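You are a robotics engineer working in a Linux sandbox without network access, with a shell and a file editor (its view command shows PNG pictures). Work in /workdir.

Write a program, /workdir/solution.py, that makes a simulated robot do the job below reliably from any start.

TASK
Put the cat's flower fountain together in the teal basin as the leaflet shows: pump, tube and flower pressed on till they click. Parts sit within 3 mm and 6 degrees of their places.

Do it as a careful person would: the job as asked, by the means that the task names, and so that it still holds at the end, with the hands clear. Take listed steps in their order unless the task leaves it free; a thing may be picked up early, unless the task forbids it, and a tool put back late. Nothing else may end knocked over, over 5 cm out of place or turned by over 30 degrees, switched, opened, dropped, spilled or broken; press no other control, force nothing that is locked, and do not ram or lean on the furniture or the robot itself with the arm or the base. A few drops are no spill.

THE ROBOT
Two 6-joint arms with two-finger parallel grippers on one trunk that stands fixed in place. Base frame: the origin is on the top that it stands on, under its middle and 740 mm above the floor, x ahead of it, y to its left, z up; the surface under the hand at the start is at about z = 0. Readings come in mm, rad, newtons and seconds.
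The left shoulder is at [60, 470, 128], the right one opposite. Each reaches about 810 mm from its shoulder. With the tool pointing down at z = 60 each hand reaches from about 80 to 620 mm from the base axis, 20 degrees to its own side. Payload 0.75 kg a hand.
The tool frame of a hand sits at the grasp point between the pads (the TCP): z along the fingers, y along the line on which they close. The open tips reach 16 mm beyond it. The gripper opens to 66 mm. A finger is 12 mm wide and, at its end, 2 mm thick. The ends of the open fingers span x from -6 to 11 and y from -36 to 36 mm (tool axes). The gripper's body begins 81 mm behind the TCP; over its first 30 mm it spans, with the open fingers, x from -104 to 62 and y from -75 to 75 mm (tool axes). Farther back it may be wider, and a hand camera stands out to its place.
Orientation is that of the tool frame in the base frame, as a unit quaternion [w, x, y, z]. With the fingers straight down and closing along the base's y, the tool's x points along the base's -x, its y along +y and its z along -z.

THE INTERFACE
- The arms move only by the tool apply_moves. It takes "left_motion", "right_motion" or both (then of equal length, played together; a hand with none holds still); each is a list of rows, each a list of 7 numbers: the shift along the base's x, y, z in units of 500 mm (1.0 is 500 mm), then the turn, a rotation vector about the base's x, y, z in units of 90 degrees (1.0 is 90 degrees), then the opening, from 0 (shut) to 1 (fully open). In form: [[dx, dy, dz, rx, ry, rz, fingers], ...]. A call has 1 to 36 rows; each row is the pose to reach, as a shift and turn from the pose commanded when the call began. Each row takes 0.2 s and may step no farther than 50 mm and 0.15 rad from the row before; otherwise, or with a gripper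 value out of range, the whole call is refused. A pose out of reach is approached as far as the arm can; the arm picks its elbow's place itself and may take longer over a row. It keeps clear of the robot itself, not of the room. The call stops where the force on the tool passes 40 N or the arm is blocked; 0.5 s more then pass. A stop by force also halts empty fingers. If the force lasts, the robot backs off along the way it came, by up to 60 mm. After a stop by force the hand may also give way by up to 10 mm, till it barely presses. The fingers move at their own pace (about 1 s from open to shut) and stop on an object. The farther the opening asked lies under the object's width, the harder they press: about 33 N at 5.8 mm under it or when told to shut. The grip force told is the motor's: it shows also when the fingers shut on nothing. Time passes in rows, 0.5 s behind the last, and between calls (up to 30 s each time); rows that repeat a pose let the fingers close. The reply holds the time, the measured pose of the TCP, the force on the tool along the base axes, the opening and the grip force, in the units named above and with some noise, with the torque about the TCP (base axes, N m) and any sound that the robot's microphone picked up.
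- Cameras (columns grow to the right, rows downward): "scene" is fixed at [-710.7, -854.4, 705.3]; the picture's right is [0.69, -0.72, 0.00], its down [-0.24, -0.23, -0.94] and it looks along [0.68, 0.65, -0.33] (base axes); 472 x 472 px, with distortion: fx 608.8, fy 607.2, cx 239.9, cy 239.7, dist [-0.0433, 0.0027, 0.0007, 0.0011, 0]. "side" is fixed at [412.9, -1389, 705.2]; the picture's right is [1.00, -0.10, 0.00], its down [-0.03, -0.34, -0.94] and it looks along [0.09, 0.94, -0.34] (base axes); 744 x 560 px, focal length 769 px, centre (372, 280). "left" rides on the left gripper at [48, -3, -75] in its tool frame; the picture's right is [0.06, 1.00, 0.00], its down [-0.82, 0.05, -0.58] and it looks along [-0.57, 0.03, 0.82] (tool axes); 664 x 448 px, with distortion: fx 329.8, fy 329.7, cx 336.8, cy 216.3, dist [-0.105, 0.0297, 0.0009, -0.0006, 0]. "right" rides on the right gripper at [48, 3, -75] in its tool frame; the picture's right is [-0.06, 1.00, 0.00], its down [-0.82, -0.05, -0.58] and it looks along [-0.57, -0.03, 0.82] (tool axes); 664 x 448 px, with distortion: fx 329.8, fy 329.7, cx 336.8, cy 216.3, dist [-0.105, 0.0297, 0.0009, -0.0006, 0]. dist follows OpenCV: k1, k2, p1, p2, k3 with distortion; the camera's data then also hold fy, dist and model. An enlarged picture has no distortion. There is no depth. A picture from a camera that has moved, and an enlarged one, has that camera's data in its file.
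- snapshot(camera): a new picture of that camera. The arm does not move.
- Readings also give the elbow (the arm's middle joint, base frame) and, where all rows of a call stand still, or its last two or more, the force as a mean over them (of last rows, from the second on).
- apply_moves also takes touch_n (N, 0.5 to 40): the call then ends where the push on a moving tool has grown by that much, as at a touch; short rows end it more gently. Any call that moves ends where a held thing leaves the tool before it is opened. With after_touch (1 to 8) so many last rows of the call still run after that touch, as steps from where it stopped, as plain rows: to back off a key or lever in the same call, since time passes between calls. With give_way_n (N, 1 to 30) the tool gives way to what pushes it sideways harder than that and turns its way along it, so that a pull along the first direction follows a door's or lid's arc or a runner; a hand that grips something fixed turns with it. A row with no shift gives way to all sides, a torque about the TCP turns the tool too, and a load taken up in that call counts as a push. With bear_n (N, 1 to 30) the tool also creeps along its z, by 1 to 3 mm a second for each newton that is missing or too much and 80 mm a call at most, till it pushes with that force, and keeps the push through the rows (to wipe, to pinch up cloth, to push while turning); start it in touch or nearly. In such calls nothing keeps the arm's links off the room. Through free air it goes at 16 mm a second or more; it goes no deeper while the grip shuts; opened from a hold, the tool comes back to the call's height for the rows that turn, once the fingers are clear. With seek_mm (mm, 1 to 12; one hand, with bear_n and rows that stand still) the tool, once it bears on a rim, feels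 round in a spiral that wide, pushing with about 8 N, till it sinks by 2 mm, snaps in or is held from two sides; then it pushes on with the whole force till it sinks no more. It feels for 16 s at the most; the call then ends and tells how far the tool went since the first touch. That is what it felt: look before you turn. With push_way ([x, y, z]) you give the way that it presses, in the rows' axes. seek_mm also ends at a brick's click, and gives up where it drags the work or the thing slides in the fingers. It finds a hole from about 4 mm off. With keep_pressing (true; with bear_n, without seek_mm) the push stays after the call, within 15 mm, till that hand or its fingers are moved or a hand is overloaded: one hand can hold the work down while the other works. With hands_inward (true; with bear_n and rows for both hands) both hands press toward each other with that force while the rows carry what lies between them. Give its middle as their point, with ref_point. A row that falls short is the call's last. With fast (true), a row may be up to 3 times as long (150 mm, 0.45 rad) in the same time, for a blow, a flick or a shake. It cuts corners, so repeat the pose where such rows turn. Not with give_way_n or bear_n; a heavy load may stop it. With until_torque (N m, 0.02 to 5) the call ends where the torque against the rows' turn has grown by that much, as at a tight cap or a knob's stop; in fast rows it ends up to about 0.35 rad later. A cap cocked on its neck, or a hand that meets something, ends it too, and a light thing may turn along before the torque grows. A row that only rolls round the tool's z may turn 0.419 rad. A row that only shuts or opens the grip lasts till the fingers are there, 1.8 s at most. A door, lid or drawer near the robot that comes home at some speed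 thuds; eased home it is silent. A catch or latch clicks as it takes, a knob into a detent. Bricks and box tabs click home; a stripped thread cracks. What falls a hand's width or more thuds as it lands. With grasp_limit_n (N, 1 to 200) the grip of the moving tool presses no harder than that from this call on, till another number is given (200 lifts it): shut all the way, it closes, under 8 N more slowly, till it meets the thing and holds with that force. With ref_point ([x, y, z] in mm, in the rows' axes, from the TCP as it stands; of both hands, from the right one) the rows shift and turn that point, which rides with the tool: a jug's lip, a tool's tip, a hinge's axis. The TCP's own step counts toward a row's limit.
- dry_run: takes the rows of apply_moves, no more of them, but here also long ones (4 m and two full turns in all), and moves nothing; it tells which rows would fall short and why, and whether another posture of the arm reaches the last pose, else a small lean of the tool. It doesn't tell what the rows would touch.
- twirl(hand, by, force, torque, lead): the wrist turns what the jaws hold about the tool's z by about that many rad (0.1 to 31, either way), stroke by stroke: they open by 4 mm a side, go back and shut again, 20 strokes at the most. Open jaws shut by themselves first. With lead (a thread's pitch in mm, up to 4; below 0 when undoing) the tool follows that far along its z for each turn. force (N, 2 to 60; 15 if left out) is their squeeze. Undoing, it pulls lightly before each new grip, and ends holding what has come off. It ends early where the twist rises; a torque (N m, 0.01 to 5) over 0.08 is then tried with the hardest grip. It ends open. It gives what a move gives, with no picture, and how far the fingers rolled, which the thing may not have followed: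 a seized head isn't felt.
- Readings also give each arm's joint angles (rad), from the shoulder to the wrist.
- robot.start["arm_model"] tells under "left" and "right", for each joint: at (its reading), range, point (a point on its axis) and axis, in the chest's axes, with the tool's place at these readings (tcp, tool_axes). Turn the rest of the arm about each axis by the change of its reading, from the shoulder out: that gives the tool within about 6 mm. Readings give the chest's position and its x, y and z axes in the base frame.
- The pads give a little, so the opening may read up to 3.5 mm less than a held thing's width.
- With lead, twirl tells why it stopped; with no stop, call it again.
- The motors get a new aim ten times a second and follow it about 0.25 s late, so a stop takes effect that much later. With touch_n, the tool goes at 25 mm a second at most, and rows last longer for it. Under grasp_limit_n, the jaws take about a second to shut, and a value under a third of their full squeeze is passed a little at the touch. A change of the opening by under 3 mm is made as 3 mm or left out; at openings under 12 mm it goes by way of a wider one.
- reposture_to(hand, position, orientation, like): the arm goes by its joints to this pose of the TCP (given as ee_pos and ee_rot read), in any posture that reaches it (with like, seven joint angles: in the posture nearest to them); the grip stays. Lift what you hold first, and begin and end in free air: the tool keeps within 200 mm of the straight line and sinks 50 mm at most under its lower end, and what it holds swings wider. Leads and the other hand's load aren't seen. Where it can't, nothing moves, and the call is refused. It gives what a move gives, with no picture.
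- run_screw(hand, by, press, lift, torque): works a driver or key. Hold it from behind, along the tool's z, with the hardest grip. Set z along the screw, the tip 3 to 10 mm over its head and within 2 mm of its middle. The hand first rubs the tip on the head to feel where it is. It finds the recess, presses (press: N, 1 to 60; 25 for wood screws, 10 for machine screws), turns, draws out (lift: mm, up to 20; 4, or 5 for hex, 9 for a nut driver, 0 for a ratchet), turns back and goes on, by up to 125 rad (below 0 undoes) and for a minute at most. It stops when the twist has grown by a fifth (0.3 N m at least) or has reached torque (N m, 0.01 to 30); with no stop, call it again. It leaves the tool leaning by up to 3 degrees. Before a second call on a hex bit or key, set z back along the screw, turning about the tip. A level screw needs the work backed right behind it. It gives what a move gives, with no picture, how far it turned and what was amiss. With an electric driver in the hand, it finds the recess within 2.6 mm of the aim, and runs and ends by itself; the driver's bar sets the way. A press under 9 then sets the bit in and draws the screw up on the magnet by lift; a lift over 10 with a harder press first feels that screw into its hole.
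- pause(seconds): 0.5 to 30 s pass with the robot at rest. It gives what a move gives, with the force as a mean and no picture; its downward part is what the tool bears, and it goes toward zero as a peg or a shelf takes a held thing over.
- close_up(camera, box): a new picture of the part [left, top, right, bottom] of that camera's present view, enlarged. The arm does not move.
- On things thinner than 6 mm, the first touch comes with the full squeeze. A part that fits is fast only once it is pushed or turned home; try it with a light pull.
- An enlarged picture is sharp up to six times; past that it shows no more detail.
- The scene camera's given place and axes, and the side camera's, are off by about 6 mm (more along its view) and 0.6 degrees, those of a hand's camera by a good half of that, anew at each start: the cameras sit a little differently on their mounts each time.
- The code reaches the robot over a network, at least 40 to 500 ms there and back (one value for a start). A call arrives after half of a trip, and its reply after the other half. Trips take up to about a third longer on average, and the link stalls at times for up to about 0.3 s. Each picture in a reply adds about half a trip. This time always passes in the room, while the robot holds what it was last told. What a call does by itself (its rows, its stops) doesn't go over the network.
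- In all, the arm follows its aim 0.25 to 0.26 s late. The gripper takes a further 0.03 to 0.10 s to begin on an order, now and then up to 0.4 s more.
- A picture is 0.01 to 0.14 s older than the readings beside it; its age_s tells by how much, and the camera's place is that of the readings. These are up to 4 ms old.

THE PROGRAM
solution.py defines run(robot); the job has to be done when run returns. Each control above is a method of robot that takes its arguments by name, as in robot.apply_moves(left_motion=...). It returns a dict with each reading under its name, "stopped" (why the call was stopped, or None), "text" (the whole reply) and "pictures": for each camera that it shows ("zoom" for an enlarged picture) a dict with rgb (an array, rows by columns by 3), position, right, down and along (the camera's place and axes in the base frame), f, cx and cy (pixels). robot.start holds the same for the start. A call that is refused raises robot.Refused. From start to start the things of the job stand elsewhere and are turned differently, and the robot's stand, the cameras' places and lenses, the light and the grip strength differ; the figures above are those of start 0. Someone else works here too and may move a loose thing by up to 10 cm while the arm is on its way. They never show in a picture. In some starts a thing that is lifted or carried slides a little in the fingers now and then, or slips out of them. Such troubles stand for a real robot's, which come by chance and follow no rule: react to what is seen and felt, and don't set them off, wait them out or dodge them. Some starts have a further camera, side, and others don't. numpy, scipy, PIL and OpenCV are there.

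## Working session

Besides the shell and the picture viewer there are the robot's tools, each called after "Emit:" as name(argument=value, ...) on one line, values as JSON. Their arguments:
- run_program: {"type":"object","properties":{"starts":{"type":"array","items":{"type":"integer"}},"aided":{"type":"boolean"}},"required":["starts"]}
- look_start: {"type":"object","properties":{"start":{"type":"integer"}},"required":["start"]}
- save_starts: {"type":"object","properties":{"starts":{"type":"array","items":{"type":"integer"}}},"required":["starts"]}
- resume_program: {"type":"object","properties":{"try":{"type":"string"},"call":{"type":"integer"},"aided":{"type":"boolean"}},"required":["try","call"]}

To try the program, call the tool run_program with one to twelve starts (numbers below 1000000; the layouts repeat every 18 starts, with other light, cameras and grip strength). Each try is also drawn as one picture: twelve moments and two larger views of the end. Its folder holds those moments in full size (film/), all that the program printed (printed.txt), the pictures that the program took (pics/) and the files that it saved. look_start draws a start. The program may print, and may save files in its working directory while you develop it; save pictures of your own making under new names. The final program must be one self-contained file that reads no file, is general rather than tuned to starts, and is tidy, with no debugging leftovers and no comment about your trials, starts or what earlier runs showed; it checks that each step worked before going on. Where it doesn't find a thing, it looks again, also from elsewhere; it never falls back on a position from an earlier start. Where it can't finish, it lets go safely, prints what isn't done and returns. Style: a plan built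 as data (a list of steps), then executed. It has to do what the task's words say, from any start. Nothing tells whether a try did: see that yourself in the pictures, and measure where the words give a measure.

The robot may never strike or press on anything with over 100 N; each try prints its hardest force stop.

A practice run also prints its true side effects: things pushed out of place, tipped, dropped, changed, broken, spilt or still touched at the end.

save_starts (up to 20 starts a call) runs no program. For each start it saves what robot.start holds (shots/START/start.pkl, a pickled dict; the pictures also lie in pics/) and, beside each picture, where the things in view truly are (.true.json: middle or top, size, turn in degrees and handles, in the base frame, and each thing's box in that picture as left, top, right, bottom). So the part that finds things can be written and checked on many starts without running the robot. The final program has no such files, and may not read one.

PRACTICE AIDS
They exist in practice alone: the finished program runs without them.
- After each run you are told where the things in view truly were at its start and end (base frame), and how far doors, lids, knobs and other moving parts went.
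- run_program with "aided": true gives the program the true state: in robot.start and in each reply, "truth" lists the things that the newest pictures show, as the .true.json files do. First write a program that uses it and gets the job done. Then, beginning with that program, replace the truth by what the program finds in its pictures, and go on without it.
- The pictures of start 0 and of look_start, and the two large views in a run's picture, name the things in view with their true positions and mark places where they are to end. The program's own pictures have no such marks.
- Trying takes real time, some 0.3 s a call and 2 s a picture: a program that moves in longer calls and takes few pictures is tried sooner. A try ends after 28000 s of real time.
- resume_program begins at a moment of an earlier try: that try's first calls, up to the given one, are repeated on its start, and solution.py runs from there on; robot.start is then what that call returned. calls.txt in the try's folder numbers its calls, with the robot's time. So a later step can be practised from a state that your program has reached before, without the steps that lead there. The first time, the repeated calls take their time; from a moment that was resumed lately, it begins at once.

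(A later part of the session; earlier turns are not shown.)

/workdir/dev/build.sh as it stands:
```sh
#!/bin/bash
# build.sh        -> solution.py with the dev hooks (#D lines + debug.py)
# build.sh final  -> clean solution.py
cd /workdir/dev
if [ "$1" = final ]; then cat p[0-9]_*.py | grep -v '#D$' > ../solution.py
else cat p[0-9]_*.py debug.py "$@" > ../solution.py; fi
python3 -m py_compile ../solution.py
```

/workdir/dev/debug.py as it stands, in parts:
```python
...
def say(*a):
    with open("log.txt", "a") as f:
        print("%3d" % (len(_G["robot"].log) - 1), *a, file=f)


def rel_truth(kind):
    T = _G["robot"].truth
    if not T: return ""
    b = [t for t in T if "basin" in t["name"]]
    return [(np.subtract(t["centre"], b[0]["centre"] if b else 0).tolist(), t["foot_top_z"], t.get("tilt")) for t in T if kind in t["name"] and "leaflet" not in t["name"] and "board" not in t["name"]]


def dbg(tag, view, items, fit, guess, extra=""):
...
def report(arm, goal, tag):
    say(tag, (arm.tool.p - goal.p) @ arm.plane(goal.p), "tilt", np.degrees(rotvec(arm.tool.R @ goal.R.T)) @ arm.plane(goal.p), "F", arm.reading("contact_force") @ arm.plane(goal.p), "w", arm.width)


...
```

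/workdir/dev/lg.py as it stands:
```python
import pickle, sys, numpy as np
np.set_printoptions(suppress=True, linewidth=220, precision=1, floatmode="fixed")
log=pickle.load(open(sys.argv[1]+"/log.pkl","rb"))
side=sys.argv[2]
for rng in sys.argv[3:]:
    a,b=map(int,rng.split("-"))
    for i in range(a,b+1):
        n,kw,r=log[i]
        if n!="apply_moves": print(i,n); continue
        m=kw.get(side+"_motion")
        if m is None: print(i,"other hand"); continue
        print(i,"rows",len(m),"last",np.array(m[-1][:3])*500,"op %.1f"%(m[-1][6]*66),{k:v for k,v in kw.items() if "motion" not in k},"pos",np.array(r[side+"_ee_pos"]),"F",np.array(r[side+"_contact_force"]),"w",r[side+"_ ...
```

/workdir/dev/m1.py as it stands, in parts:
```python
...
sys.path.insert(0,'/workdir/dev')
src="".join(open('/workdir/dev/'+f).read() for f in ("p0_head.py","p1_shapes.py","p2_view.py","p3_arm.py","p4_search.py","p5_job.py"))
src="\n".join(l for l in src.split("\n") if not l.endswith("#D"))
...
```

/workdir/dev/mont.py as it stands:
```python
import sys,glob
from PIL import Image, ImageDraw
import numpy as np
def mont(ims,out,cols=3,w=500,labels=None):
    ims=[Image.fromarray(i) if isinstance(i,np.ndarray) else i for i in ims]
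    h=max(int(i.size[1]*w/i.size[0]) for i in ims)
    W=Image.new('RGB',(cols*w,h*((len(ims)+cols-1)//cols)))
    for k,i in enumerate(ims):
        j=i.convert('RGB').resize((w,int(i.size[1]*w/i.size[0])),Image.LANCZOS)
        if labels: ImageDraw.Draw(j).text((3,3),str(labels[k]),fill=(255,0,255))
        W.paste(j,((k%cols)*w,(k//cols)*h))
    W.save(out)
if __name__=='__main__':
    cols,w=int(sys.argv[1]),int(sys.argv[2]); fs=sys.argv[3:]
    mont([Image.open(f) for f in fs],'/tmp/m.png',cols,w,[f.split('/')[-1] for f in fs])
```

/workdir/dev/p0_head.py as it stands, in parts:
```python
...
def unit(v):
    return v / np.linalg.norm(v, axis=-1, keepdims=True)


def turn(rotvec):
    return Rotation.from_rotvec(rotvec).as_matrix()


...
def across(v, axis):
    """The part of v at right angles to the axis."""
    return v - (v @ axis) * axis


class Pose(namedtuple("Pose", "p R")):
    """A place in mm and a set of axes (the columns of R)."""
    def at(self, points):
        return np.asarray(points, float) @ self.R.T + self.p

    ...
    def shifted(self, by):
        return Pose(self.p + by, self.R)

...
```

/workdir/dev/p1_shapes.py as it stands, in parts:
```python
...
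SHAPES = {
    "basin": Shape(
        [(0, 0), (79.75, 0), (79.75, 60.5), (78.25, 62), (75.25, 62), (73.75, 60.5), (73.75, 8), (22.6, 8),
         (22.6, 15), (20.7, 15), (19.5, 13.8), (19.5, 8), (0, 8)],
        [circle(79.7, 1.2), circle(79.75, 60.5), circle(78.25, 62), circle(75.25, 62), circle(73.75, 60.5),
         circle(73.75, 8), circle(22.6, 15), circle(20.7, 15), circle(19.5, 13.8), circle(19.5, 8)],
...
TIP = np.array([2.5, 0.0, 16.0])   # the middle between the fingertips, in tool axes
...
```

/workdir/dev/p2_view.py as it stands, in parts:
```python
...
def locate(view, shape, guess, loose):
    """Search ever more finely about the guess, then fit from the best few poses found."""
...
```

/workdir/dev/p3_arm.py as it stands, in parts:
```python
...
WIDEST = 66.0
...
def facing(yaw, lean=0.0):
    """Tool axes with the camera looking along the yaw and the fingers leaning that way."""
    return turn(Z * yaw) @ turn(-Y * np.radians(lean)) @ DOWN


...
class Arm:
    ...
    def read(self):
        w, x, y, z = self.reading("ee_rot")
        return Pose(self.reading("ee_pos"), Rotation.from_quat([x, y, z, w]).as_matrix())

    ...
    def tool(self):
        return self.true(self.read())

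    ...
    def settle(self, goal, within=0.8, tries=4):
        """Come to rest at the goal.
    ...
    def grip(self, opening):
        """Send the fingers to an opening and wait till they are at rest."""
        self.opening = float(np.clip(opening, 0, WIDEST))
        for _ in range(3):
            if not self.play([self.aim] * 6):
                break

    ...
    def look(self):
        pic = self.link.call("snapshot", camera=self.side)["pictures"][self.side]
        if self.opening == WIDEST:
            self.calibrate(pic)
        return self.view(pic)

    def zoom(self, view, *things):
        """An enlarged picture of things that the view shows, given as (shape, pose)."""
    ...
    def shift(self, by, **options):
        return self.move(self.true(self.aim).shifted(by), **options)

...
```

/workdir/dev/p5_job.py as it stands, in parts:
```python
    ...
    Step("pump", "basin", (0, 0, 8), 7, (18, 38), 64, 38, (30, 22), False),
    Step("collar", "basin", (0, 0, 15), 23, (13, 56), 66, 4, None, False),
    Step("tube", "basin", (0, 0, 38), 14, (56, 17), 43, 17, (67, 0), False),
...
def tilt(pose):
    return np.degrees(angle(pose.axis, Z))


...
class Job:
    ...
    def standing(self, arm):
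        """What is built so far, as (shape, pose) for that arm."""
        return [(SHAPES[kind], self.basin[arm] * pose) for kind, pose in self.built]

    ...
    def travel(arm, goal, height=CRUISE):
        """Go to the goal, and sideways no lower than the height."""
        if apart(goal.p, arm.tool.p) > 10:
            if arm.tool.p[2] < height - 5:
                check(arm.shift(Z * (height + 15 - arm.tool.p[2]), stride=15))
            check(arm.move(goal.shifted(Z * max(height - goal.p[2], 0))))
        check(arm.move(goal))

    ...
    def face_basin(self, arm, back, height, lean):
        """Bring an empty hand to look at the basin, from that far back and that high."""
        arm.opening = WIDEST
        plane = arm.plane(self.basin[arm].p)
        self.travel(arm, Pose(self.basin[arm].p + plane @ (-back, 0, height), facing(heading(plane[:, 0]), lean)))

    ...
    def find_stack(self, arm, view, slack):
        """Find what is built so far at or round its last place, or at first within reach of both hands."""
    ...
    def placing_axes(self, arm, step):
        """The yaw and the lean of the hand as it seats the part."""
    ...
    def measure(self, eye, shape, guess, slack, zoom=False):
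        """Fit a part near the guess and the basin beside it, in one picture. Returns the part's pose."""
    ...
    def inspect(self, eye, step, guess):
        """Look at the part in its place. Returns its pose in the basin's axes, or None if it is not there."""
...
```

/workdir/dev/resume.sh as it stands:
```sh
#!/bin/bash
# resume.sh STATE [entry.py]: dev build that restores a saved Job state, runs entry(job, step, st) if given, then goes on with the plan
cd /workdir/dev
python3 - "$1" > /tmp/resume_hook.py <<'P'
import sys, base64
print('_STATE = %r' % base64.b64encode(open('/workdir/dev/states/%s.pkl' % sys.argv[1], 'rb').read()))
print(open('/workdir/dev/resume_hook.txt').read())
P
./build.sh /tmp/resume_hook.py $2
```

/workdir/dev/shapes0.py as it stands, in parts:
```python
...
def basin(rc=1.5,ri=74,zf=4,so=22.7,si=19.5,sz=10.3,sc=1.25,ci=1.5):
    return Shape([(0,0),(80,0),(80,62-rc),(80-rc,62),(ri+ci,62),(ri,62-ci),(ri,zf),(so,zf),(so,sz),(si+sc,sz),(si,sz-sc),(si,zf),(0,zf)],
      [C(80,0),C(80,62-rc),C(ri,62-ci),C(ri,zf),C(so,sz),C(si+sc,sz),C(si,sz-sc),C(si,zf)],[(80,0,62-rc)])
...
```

```bash
cd /workdir; D=runs/044_start169; python3 dev/mont.py 3 520 $D/d044_part.jpg $D/d047_inspect.jpg $D/d049_spot_collar.jpg $D/d054_see_collar.jpg $D/d055_stack.jpg $D/d058_spot_collar.jpg; python3 dev/lg.py $D left 88-126 | cut -c1-130; echo; for f in runs/0{36,39,41,44}_start*/log.txt; do echo -n "${f:5:12} "; awk '/pick collar/{p=1} /CONFIRM collar/{if(p){print; p=0}} p&&/gripped|lower|STUCK/{print}' $f | sed -E 's/^ *[0-9]+ //; s/tilt \[[^]]*\]//; s/F \[[^]]* ([-0-9.]+)\]/F\1/; s/\(array\(//' | tr '\n' '|' | cut -c1-200; echo; done
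```

```text
88 rows 7 last [-0.1  0.9 -7.6] op 52.0 {} pos [270.7  21.7  70.5] F [ 0.8 -0.9  1.4] w 52.2 g 0.5  
89 rows 8 last [ 0.7  0.0 -0.4] op 52.0 {} pos [271.8  21.7  69.5] F [ 0.4 -0.3  0.7] w 52.2 g 1.1  
90 snapshot
91 rows 4 last [  0.0   0.0 -13.4] op 52.0 {'touch_n': 14} pos [272.5  20.2  58.3] F [1.3 0.5 3.7] w 52.8 g 2.9  
92 rows 5 last [  0.0   0.0 -16.0] op 52.0 {'touch_n': 14} pos [272.8  19.3  46.6] F [ 0.3 -0.2  8.4] w 54.0 g 10.0  
93 rows 6 last [0.0 0.0 0.0] op 66.0 {} pos [271.5  21.9  39.6] F [-0.1  0.5  1.4] w 65.9 g 0.0  
94 rows 7 last [ 0.0  0.0 60.0] op 66.0 {} pos [269.1  24.4  82.2] F [ 0.0 -0.5 -1.8] w 65.9 g 0.0  
95 snapshot
96 close_up
97 rows 6 last [0.0 0.0 0.0] op 66.0 {} pos [268.9  23.9  83.1] F [ 0.1  0.1 -1.4] w 65.9 g 0.1  
98 rows 7 last [  0.0   0.0 101.9] op 66.0 {} pos [269.7  20.0 185.2] F [-1.0  0.7 -1.5] w 65.9 g 0.1  
99 rows 4 last [-43.6  90.7 -21.3] op 66.0 {} pos [227.0 109.3 176.6] F [ 1.9 -4.2  0.4] w 65.9 g 0.0  
100 rows 1 last [0.0 0.0 0.0] op 66.0 {} pos [226.7 109.5 176.6] F [ 1.4 -2.6  0.1] w 65.9 g 0.0  
101 snapshot
102 close_up
103 dry_run
104 rows 3 last [ 36.5 -75.8 -10.9] op 66.0 {} pos [260.7  39.1 163.7] F [-1.1  2.4 -1.1] w 65.9 g 0.1  
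105 rows 2 last [  0.0   0.0 -35.5] op 66.0 {} pos [263.9  33.1 135.0] F [-0.4 -1.1  1.3] w 65.9 g 0.1  
106 snapshot
107 close_up
108 close_up
109 dry_run
110 rows 8 last [  7.0 -18.9 -51.5] op 66.0 {} pos [272.6  16.0  82.9] F [ 1.1 -1.3  1.7] w 65.9 g 0.1  
111 rows 8 last [-0.9  1.7  0.1] op 66.0 {} pos [270.6  17.5  83.0] F [ 0.3 -0.7  0.6] w 65.9 g 0.1  
112 snapshot
113 rows 5 last [  0.0   0.0 -25.1] op 66.0 {'touch_n': 10} pos [270.1  18.5  57.8] F [ 0.6 -0.3  1.4] w 65.9 g 0.1  
114 snapshot
115 rows 6 last [0.0 0.0 0.0] op 52.0 {} pos [271.8  19.4  57.7] F [0.2 3.6 7.4] w 54.0 g 11.9  
116 rows 4 last [-0.1 10.5 59.9] op 52.0 {} pos [264.5  26.8 107.2] F [-0.5  1.7  0.4] w 51.8 g 0.3 stopped in row 4 (left hand): 
117 rows 7 last [ 0.0  0.0 97.8] op 52.0 {} pos [263.9  25.9 193.1] F [ 1.0  0.4 -1.6] w 51.8 g 0.4  
118 rows 3 last [  7.3  -7.5 -15.0] op 52.0 {} pos [273.3  20.2 190.0] F [-1.7  3.1 -0.7] w 51.8 g 0.7  
119 rows 2 last [  0.0   0.0 -52.2] op 52.0 {} pos [275.1  18.2 144.4] F [-0.4 -0.1  1.3] w 51.8 g 0.1  
120 snapshot
121 rows 8 last [  0.0   0.0 -52.0] op 52.0 {} pos [273.7  19.2  91.0] F [0.3 0.1 1.4] w 51.8 g 0.5  
122 rows 8 last [-1.9  0.1 -5.2] op 52.0 {} pos [273.5  18.2  87.8] F [ 0.9 -0.7  0.9] w 51.8 g 0.8  
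123 rows 11 last [  0.0   0.0 -42.0] op 52.0 {'touch_n': 10} pos [271.2  15.9  50.5] F [0.4 1.5 8.5] w 53.5 g 6.2  
124 snapshot
125 rows 6 last [0.0 0.0 0.0] op 66.0 {} pos [270.3  17.7  44.2] F [0.9 0.5 1.2] w 66.0 g 0.0  
126 rows 7 last [ 0.0  0.0 60.0] op 66.0 {} pos [267.9  21.4  86.2] F [-0.4  0.2 -1.9] w 66.0 g 0.0  

036_start139 gripped 52.8 1.0|lower 14 [ 0.1  0.1 14.4]  F1.0 w 52.8|lower -2 [-0.1  0.1 -0.9]  F3.7 w 52.9|CONFIRM collar [ 0.1, -0.3, -0.1]), 'tilt 0.7') |

036_start140 gripped 53.2 0.3|lower 14 [ 0.4 -0.2 15.2]  F2.7 w 53.7|lower -2 [ 0.4 -0.5 -1.5]  F3.1 w 53.8|CONFIRM collar [0.0, 0.2, 0.2]), 'tilt 0.2') |

036_start141 gripped 52.8 0.8|lower 14 [ 0.3 -0.2 15.1]  F0.7 w 52.8|lower -2 [ 1.0 -0.1 -0.5]  F2.2 w 52.8|CONFIRM collar [ 0.2, -0.2, -0.1]), 'tilt 0.6') |

036_start142 gripped 53.2 1.1|gripped 53.2 1.1|gripped 53.5 1.5|gripped 53.5 1.5|gripped 53.5 1.9|gripped 53.5 1.4|gripped 53.5 1.3|lower 14 [-0.4 -0.2 13.8]  F1.4 w 53.5|lower -2 [-0.4 -0.0 -1.8]  F1.8 w 53.5|CON

036_start143 gripped 52.9 0.6|lower 14 [ 0.5 -0.1 14.2]  F2.8 w 53.3|lower -2 [ 1.1  0.2 -0.9]  F1.8 w 53.3|CONFIRM collar [-0.1,  0.2,  0.1]), 'tilt 0.3') |

036_start144 gripped 53.0 1.0|lower 14 [ 0.4  0.5 12.7]  F1.7 w 53.0|lower -2 [ 1.1 -0.0 -2.2]  F1.3 w 53.0|CONFIRM collar [ 0.1, -0.2,  0.1]), 'tilt 0.6') |

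036_start145 gripped 53.3 1.1|lower 14 [-0.2 -0.3 15.0]  F1.3 w 53.6|lower -2 [-0.4 -0.4 -0.6]  F1.0 w 53.6|CONFIRM collar [-0.1,  0.3,  0.2]), 'tilt 0.1') |

036_start146 gripped 52.4 1.8|gripped 51.7 0.7|lower 14 [-0.4 -0.9 15.3]  F2.8 w 52.8|lower -2 [ 0.1 -0.8  0.0]  F2.5 w 53.0|CONFIRM collar [-0.0,  0.2,  0.2]), 'tilt 0.1') |

036_start147 gripped 53.2 1.0|lower 14 [ 1.6  0.2 14.9]  F2.2 w 53.8|lower -2 [ 1.0  0.1 -2.2]  F1.6 w 53.8|CONFIRM collar [-0.1,  0.2,  0.1]), 'tilt 0.2') |

036_start148 gripped 52.8 1.0|lower 14 [ 0.4  0.0 14.0]  F1.6 w 53.0|lower -2 [-1.0  0.0 -1.7]  F2.4 w 53.0|CONFIRM collar [-0.1,  0.5, -0.3]), 'tilt 0.1') |

036_start149 gripped 53.6 7.7|gripped 53.0 0.9|lower 14 [-0.3  0.0 13.6]  F0.9 w 53.0|lower -2 [ 0.2  0.2 -0.9]  F3.5 w 53.0|CONFIRM collar [ 0.0, -0.2, -0.3]), 'tilt 0.5') |

036_start150 gripped 52.8 0.4|lower 14 [-0.6 -0.2 14.1]  F1.5 w 53.1|lower -2 [-0.7 -0.6 -0.7]  F1.9 w 53.1|CONFIRM collar [ 0.0, -0.0,  0.1]), 'tilt 0.4') |

039_start114 gripped 51.1 1.7|lower 14 [ 0.8 -0.4 16.8]  F3.9 w 51.3|lower -2 [ 0.7 -0.6  0.7]  F2.7 w 52.0|CONFIRM collar [-0.2,  0.3,  0.2]), 'tilt 0.4') [([0.0, 1.0, -5.0], [23.0, 45.0], 0)]|

039_start131 gripped 51.4 8.2|lower 14 [ 0.1 -0.0 14.8]  F1.7 w 52.1|lower -2 [ 0.2 -0.2  2.7]  F2.0 w 52.3|CONFIRM collar [-0.1,  0.2,  0.1]), 'tilt 0.2') [([0.0, 1.0, -5.0], [23.0, 45.0], 0)]|

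039_start138 gripped 51.2 1.7|lower 14 [ 0.7 -0.2 15.7]  F2.5 w 52.4|lower -2 [ 1.0 -0.2  1.1]  F2.5 w 52.8|CONFIRM collar [-0.1,  0.0,  0.0]), 'tilt 0.2') [([0.0, 0.0, -5.0], [23.0, 45.0], 0)]|

039_start146 gripped 49.3 1.4|gripped 51.3 1.0|lower 14 [ 1.2 -0.3 18.4]  F9.2 w 52.4|lower -2 [ 1.3 -0.5 13.1]  F-1.7 w 52.6|CONFIRM collar [0.2, 0.0, 0.0]), 'tilt 0.6') [([1.0, 0.0, -5.0], [23.0, 45.0], 0)]|

039_start149 gripped 51.1 0.9|lower 14 [ 0.2  0.0 14.5]  F2.7 w 52.7|lower -2 [1.3 0.1 4.2]  F8.8 w 52.4|CONFIRM collar [-0.2,  0.3,  0.0]), 'tilt 0.1') [([-1.0, 1.0, -5.0], [23.0, 45.0], 0)]|

039_start150 gripped 50.9 1.0|lower 14 [ 0.1 -0.4 15.8]  F1.7 w 52.5|lower -2 [ 1.3 -0.3  3.0]  F4.7 w 52.8|CONFIRM collar [0.1, 0.3, 0.3]), 'tilt 0.4') [([0.0, 1.0, -5.0], [23.0, 45.0], 0)]|

041_start154 gripped 44.5 6.7|gripped 51.0 0.2|lower 14 [ 0.8  0.1 17.2]  F3.0 w 51.2|lower -2 [ 1.6 -0.1  3.3]  F5.8 w 53.2|CONFIRM collar [ 0.1, -0.2, -0.0]), 'tilt 0.9') [([1.0, -1.0, -5.0], [23.0, 45.0], 0)]|

041_start155 gripped 51.9 0.1|lower 14 [ 0.0  0.1 15.2]  F1.9 w 52.2|lower -2 [ 0.4  0.6 -1.2]  F4.7 w 52.2|CONFIRM collar [ 0.1, -0.1,  0.2]), 'tilt 0.1') [([0.0, 1.0, -5.0], [23.0, 45.0], 0)]|

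044_start163 gripped 52.2 0.9|lower 14 [ 0.2 -0.4 12.7]  F1.5 w 52.5|lower -2 [-0.4 -0.5 -1.6]  F0.6 w 52.9|CONFIRM collar [-0.1,  0.4,  0.2]), 'tilt 0.0') |

044_start164 gripped 51.6 0.8|lower 14 [ 0.0 -0.1 15.2]  F3.0 w 52.5|lower -2 [ 0.2 -0.4 -1.0]  F1.8 w 52.5|CONFIRM collar [-0.2,  0.3,  0.1]), 'tilt 0.1') |

044_start165 gripped 52.0 0.8|lower 14 [ 0.7  0.3 16.4]  F4.0 w 52.5|lower -2 [ 0.1 -0.3  0.6]  F2.6 w 53.0|CONFIRM collar [-0.2,  0.4,  0.1]), 'tilt 0.3') |

044_start166 gripped 51.9 1.4|lower 14 [-0.6 -0.1 14.0]  F1.4 w 52.4|lower -2 [-2.3 -0.5 11.2]  F-2.4 w 51.5|CONFIRM collar [-0.2,  0.4,  0.1]), 'tilt 0.4') |

044_start167 gripped 51.9 0.5|lower 14 [ 0.0  0.4 15.7]  F1.2 w 52.7|lower -2 [-0.1  0.6  0.6]  F1.5 w 52.7|CONFIRM collar [-0.2,  0.2,  0.2]), 'tilt 0.1') |

044_start168 gripped 51.8 0.4|lower 14 [ 1.1 -0.5 15.7]  F2.1 w 52.9|lower -2 [ 0.7 -0.7  0.5]  F3.4 w 52.9|CONFIRM collar [0.1, 0.2, 0.0]), 'tilt 0.2') |

044_start169 gripped 52.2 0.9|lower 14 [ 1.7  0.1 16.0]  F3.7 w 52.8|lower -2 [2.6 0.0 4.3]  F8.4 w 54.0|CONFIRM collar None |gripped 54.0 11.9|  [87] spot flower score 0.93 seen 577 moved [-0.5 -0.2  1.0] turned 

044_start170 gripped 52.1 0.4|lower 14 [-0.1 -0.3 15.6]  F1.9 w 52.5|lower -2 [-0.1 -0.2 -0.5]  F2.6 w 52.5|CONFIRM collar [-0.1,  0.2,  0.2]), 'tilt 0.2') |

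044_start171 gripped 51.1 1.2|lower 14 [ 0.5  0.2 15.6]  F4.0 w 52.4|lower -2 [ 0.5  0.1 -0.6]  F3.1 w 52.6|CONFIRM collar [-0.1,  0.3,  0.1]), 'tilt 0.3') |

044_start172 gripped 53.0 1.7|gripped 52.0 0.5|lower 14 [ 0.1  0.1 14.7]  F2.6 w 53.0|lower -2 [ 0.7 -0.3 -2.2]  F2.3 w 53.0|CONFIRM collar [-0.1, -0.2,  0.1]), 'tilt 0.5') |

044_start173 gripped 51.7 0.0|lower 14 [ 1.0  0.4 14.0]  F1.8 w 52.0|lower -2 [ 0.7  0.7 -0.0]  F5.0 w 53.0|CONFIRM collar [-0.2,  0.4,  0.1]), 'tilt 0.3') |

044_start174 gripped 51.1 1.4|lower 14 [-0.2 -0.1 14.7]  F3.0 w 51.8|lower -2 [ 0.1 -0.0 -2.3]  F1.3 w 51.8|CONFIRM collar [-0.1,  0.2,  0.2]), 'tilt 0.2') |
```

View /tmp/m.png

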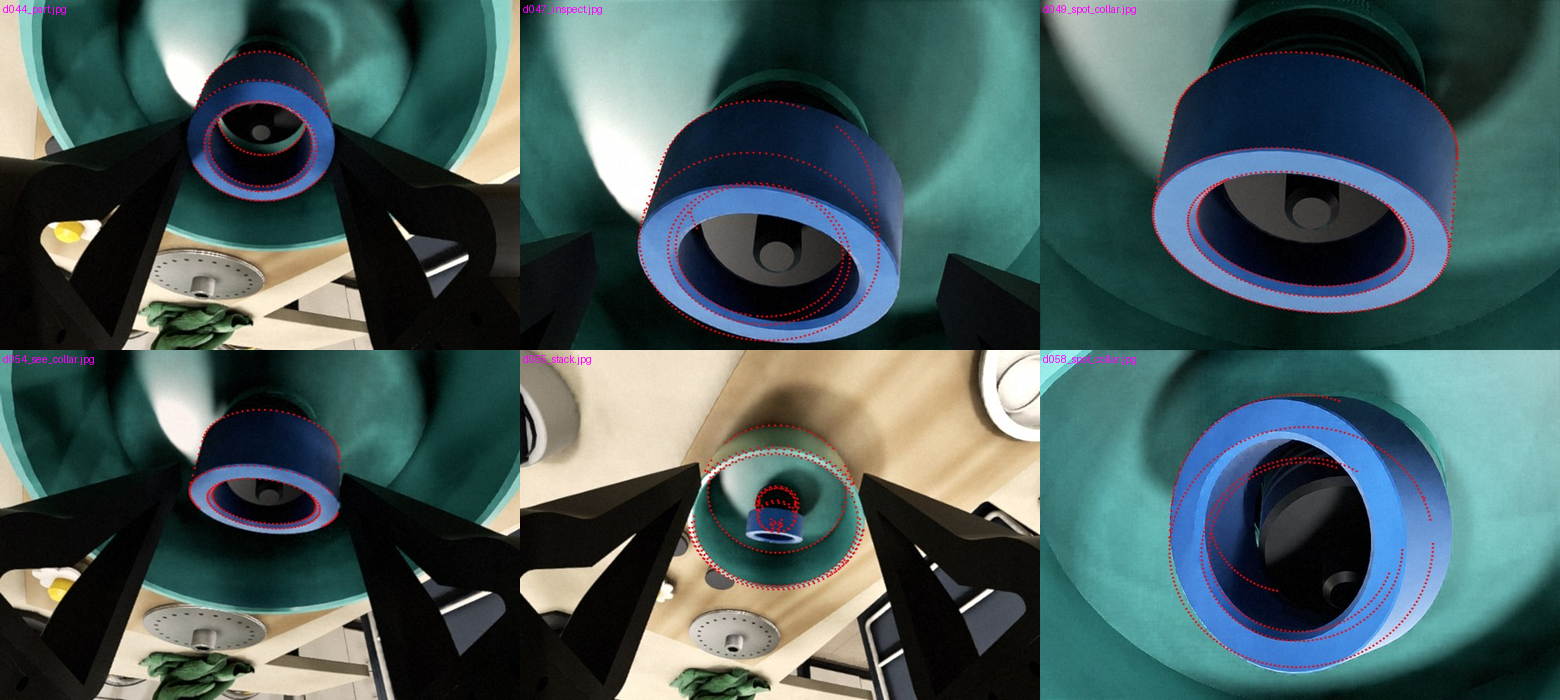

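```bash
cd /workdir
cat dev/state.py; timeout 550 python3 dev/state.py 044_start169 102 2>&1 | tail -5; ls dev/states
```

```text
"""state.py RUN CALL: replay a try up to that call and save the Job's state (plain data) as dev/states/RUN_CALL.pkl."""
import sys, os, pickle, tempfile
import numpy as np
name, last = sys.argv[1], int(sys.argv[2])
run = '/workdir/runs/' + name
log = pickle.load(open(run + '/log.pkl', 'rb'))
class Refused(Exception): pass
class Here(BaseException): pass
def P(p): return None if p is None else (np.array(p.p), np.array(p.R))
def capture(f=None):
    f = f or sys._getframe(); job = None; loc = {}
    while f:
        if f.f_code.co_name == 'insert': loc['goal'] = P(f.f_locals['goal'])
        if f.f_code.co_name == 'assemble': job = f.f_locals['job']
        f = f.f_back
    start = {k: v for k, v in job.link.start.items() if k not in ('pictures', 'truth', 'text')}
    arms = [dict(skew=a.skew, aim=P(a.aim), opening=a.opening, mount=P(a.mount), listed_mount=P(a.listed_mount), mount_score=a.mount_score, tint=getattr(a, 'tint', None), basin=P(job.basin[a])) for a in job.arms]
    st = dict(start=start, arms=arms, arm=job.arms.index(job.arm), built=[(k, P(p)) for k, p in job.built], loose=job.loose,
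              sightings=[(s.trust, s.kind, P(s.pose)) for s in job.sightings], load=job.load and (P(job.load.held), job.load.foot, job.load.axes),
              clicked=job.link.clicked, homes=getattr(job, 'places', None), readings={k: v for k, v in job.link.readings.items() if k not in ('pictures', 'truth', 'text')}, **loc)
    os.makedirs('/workdir/dev/states', exist_ok=True)
    pickle.dump(st, open(f'/workdir/dev/states/{name}_{last}.pkl', 'wb'))
class Replay:
    Refused = Refused
    def __init__(s): s.start, s.i = log[0][2], 0
    def __getattr__(s, name):
        def call(**kw):
            if s.i == last: capture(); raise Here
            s.i += 1
            assert log[s.i][0] == name, (s.i, name, log[s.i][0])
            return log[s.i][2]
        return call
G = {}
exec(compile(open(run + '/solution.py').read(), 'solution', 'exec'), G)
G['dbg'] = G['say'] = lambda *a: None; G['Logged'].save = lambda s: None
os.chdir(tempfile.mkdtemp())
try: G['run'](Replay())
except Here: print(name, last, 'saved')
except Exception as e:
    tb = e.__traceback__
    while tb.tb_frame.f_code.co_name != 'assemble': tb = tb.tb_next
    capture(tb.tb_frame); print(name, 'saved at crash')
At the collar: the collar is not in its place
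044_start169 102 saved
020_start121_193.pkl
021_start134_318.pkl
021_start137_338.pkl
025_start100_86.pkl
025_start101_103.pkl
025_start102_101.pkl
025_start103_102.pkl
044_start169_102.pkl
```

```bash
cd /workdir/dev; python3 - <<'E'
def sub(f,a,b):
    s=open(f).read(); assert s.count(a)==1,(f,a,s.count(a)); open(f,'w').write(s.replace(a,b))
sub('p5_job.py','(13, 56), 66, 4, None','(13, 56), 66, 3, None')
E
cat > e_ease.py <<'E'


def entry(job, step, st):
    arm = job.arm
    shape = SHAPES[step.kind]
    job.face_basin(arm, 100, 175, 0)
    view = arm.look()
    job.find_stack(arm, view, 10)
    view.blockers = job.standing(arm)
    seat = job.basin[arm] * job.seat(step)
    close = arm.zoom(view, (shape, seat.shifted(Z * 16)))
    fits = [locate(close, shape, Pose(seat.p + Z * 16, turn(turn(Z * a) @ Y * 0.45)), np.array([4, 4, 4, 7, 7, 0.1])) for a in np.arange(6) * np.pi / 3]
    fit = max(fits, key=lambda f: f.score)
    dbg("hang", close, [(shape, fit.pose)], fit, seat, str([round(float(f.score), 2) for f in fits]))
    part = fit.pose
    say("HANG", part.p - seat.p, tilt(part), rel_truth("collar"))
    axes = facing(*job.placing_axes(arm, step))

    def top(part):
        return part.at(Z * shape.height) + unit(across(Z, part.axis)) * (shape.radius - 4)
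    job.travel(arm, Pose(top(part) + Z * 45 - axes @ TIP, axes))
    for k in range(3):
        part = job.measure(arm, shape, part, 6)
        goal = Pose(top(part) - axes @ TIP, axes)
        say("off", arm.tool.p - goal.p)
        if k < 2: arm.settle(goal.shifted(Z * 8), within=0.8)
    arm.grip(0)
    seat = job.basin[arm] * job.seat(step)
    end = seat.p + Z * (shape.height + 8) - unit(across(part.axis, Z)) * (shape.radius - 4)
    say("path", end - top(part))
    arm.shift(goal.p - arm.tool.p, stride=3, touch_n=8)
    report(arm, goal, "on top"); arm.look(); say(rel_truth("collar"))
    arm.shift(end - top(part), stride=3, touch_n=10)
    report(arm, goal, "eased"); arm.look(); say(rel_truth("collar"))
    arm.shift(Z * 60, stride=10)
    arm.grip(WIDEST)
    part = job.inspect(arm, step, Pose(job.seat(step).p, np.eye(3)))
    say("AFTER", part and (part.p, tilt(part)), rel_truth("collar"))
    return "stop"
E
./resume.sh 044_start169_102 e_ease.py; cd ..; timeout 500 python3 dev/state.py 044_start169 131 2>&1 | tail -1
```

```text
044_start169 131 saved
```

Emit:
resume_program(try="runs/044_start169", call=102, aided=true)

```text
start 169: the program ran to its end; ended at 174 s after 22 calls; force stops 0; side effects: none; picture: runs/045_start169/film.png
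truly, at the start (base frame, mm): fountain basin middle [267.0, 14.0, 39.0], turned -99.0 degrees; foam collar middle [298.0, 156.0, 19.0], turned -99.0 degrees; filter dish middle [411.0, 266.0, 18.0], turned -99.0 degrees; charcoal pod middle [174.0, -94.0, 15.0], turned -99.0 degrees; charcoal pod middle [248.0, -127.0, 15.0], turned -99.0 degrees; drinking disc middle [321.0, -271.0, 21.0], turned -99.0 degrees; fountain pump middle [214.0, 147.0, 30.0], turned -99.0 degrees; riser tube middle [237.0, 217.0, 42.0], turned -99.0 degrees; flower spout middle [170.0, -185.0, 24.0], turned -99.0 degrees; flower fountain board middle [309.0, 7.0, 12.0], turned -99.0 degrees; flower fountain leaflet middle [648.0, 366.0, 133.0], turned -91.0 degrees
truly, at the end (base frame, mm): fountain basin middle [267.0, 14.0, 39.0], turned -99.0 degrees; foam collar middle [268.0, 11.0, 47.0], turned -79.0 degrees; filter dish middle [411.0, 266.0, 18.0], turned -99.0 degrees; charcoal pod middle [174.0, -94.0, 15.0], turned -99.0 degrees; charcoal pod middle [248.0, -127.0, 15.0], turned -99.0 degrees; drinking disc middle [321.0, -271.0, 21.0], turned -99.0 degrees; fountain pump middle [267.0, 14.0, 38.0], turned -100.0 degrees; riser tube middle [237.0, 217.0, 42.0], turned -99.0 degrees; flower spout middle [170.0, -185.0, 24.0], turned -99.0 degrees; flower fountain board middle [309.0, 7.0, 12.0], turned -99.0 degrees; green t-shirt middle [361.0, -502.0, 32.0], its own corners (two of the hem, then the upper outer ends) [[365.0, -581.0, 1.0], [357.0, -509.0, 1.0], [459.0, -453.0, 1.0], [284.0, -557.0, 1.0]], the middle of its top edge [383.0, -418.0, 5.0], 20% lying open
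```

```bash
cd /workdir; ls runs | tail -20; cat runs/045_start169/log.txt | tail -40
```

```text
Run 032 did NOT reproduce the slip (cached resume differs; flower still held, dropped upright) -> rolled grasp UNTESTED. 033-035 staged: flower stood 3/3, tube refused (no room, top towards basin) 2/2, collar slipped, pump 0/3
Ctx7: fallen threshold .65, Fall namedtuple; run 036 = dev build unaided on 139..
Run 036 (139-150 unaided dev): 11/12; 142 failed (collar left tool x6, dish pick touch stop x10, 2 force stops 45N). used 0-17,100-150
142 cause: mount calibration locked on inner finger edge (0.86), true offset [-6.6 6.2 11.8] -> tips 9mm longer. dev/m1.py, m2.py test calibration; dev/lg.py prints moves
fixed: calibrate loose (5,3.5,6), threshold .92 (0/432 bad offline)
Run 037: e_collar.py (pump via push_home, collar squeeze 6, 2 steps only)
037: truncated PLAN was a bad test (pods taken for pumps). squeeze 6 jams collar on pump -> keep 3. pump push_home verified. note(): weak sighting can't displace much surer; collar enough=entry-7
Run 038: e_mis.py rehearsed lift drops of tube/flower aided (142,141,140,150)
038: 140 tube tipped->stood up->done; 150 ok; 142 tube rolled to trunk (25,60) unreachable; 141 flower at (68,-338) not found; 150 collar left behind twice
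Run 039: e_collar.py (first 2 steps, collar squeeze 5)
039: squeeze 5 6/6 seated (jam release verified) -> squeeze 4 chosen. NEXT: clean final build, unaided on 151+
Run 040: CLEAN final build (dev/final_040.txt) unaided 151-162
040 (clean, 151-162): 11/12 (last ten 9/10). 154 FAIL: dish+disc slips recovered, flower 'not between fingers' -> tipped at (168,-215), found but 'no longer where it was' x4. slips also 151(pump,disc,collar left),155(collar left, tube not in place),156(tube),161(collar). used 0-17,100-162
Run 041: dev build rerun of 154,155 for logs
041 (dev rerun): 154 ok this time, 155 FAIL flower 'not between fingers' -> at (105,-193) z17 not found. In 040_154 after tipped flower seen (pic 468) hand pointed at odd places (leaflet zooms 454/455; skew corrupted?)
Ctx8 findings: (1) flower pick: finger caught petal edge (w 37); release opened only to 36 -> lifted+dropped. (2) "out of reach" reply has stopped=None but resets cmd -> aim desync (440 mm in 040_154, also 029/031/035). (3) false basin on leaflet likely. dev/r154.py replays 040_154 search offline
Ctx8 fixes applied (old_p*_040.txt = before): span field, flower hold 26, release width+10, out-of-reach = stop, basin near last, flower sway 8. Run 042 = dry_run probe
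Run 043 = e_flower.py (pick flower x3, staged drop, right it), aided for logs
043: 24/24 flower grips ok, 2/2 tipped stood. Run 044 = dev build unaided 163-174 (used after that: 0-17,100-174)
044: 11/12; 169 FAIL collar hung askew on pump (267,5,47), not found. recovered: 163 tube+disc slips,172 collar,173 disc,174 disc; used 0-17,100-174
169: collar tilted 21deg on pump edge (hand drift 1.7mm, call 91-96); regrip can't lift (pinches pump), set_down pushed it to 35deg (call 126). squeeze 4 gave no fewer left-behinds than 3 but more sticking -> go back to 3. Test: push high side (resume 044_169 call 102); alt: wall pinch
042_start100
043_start134
043_start138
043_start141
043_start149
043_start154
043_start155
044_start163
044_start164
044_start165
044_start166
044_start167
044_start168
044_start169
044_start170
044_start171
044_start172
044_start173
044_start174
045_start169
  0 RESUME drift [array([-0.2,  0.2, -0.1]), array([ 0.1, -0.2,  0.1])] [65.9, 66.0] None
  2   [1] stack score 0.65 seen 2888 moved [ 0.3  0.1 -0.0] turned [-0.0 -0.1 -0.0] 
  3   [2] hang score 0.89 seen 579 moved [ 0.2  0.2 14.5] turned [20.5  4.2 -1.5] [0.48, 0.4, 0.4, 0.41, 0.89, 0.89]
  3 HANG [ 0.2  0.2 14.5] 20.92481724758216 [([1.0, -4.0, 9.0], [27.0, 68.0], 21)]
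  6   [3] part score 0.79 seen 561 moved [-1.7 -1.3 -1.4] turned [ 0.5 -0.3 -0.2] near 0.72 wide 0.79
  6   [4] stack score 0.74 seen 1799 moved [-2.1 -1.2 -1.4] turned [-0.0  0.4 -0.0] 
  6 off [-3.0 -3.5 47.5]
 11   [5] part score 0.78 seen 525 moved [ 0.5  0.4 -0.3] turned [-0.2  0.4  0.2] near 0.78 wide 0.78
 11   [6] stack score 0.73 seen 1810 moved [0.6 0.5 0.0] turned [0.0 0.0 0.0] 
 11 off [-0.8  0.3  8.0]
 13   [7] part score 0.77 seen 517 moved [ 0.2 -0.0  0.4] turned [ 0.2 -0.1 -0.1] near 0.76 wide 0.77
 13   [8] stack score 0.73 seen 1798 moved [ 0.3 -0.2  0.2] turned [-0.0 -0.0  0.0] 
 13 off [-0.1  0.6  7.4]
 14 path [ -1.9   9.3 -13.6]
 15 on top [ 0.5 -0.7  3.1] tilt [-0.2  0.0 -0.1] F [ 0.3 -0.6  3.1] w 0.0
 16 [([1.0, -4.0, 9.0], [27.0, 68.0], 21)]
 17 STOPPED stopped in row 6 (left hand): the force on the tool changed by as much as was asked; the commanded pose now lies on the row's line, as far along as the tool got
 17 eased [-2.2 -1.1  3.3] tilt [-0.3 -1.1 -0.0] F [-3.6 -0.5 -0.7] w 0.0
 18 [([1.0, -3.0, 8.0], [27.0, 67.0], 19)]
 21   [9] stack score 0.62 seen 2568 moved [-1.0 -0.7 -0.2] turned [-0.0  0.1  0.0] 
 22   [10] inspect score 0.42 seen 667 moved [ 0.5 -4.3  7.1] turned [ 5.1 -0.0  0.0] near 0.37 wide 0.42
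 22 colour 0.90
 22 AFTER None [([1.0, -3.0, 8.0], [27.0, 67.0], 19)]
```

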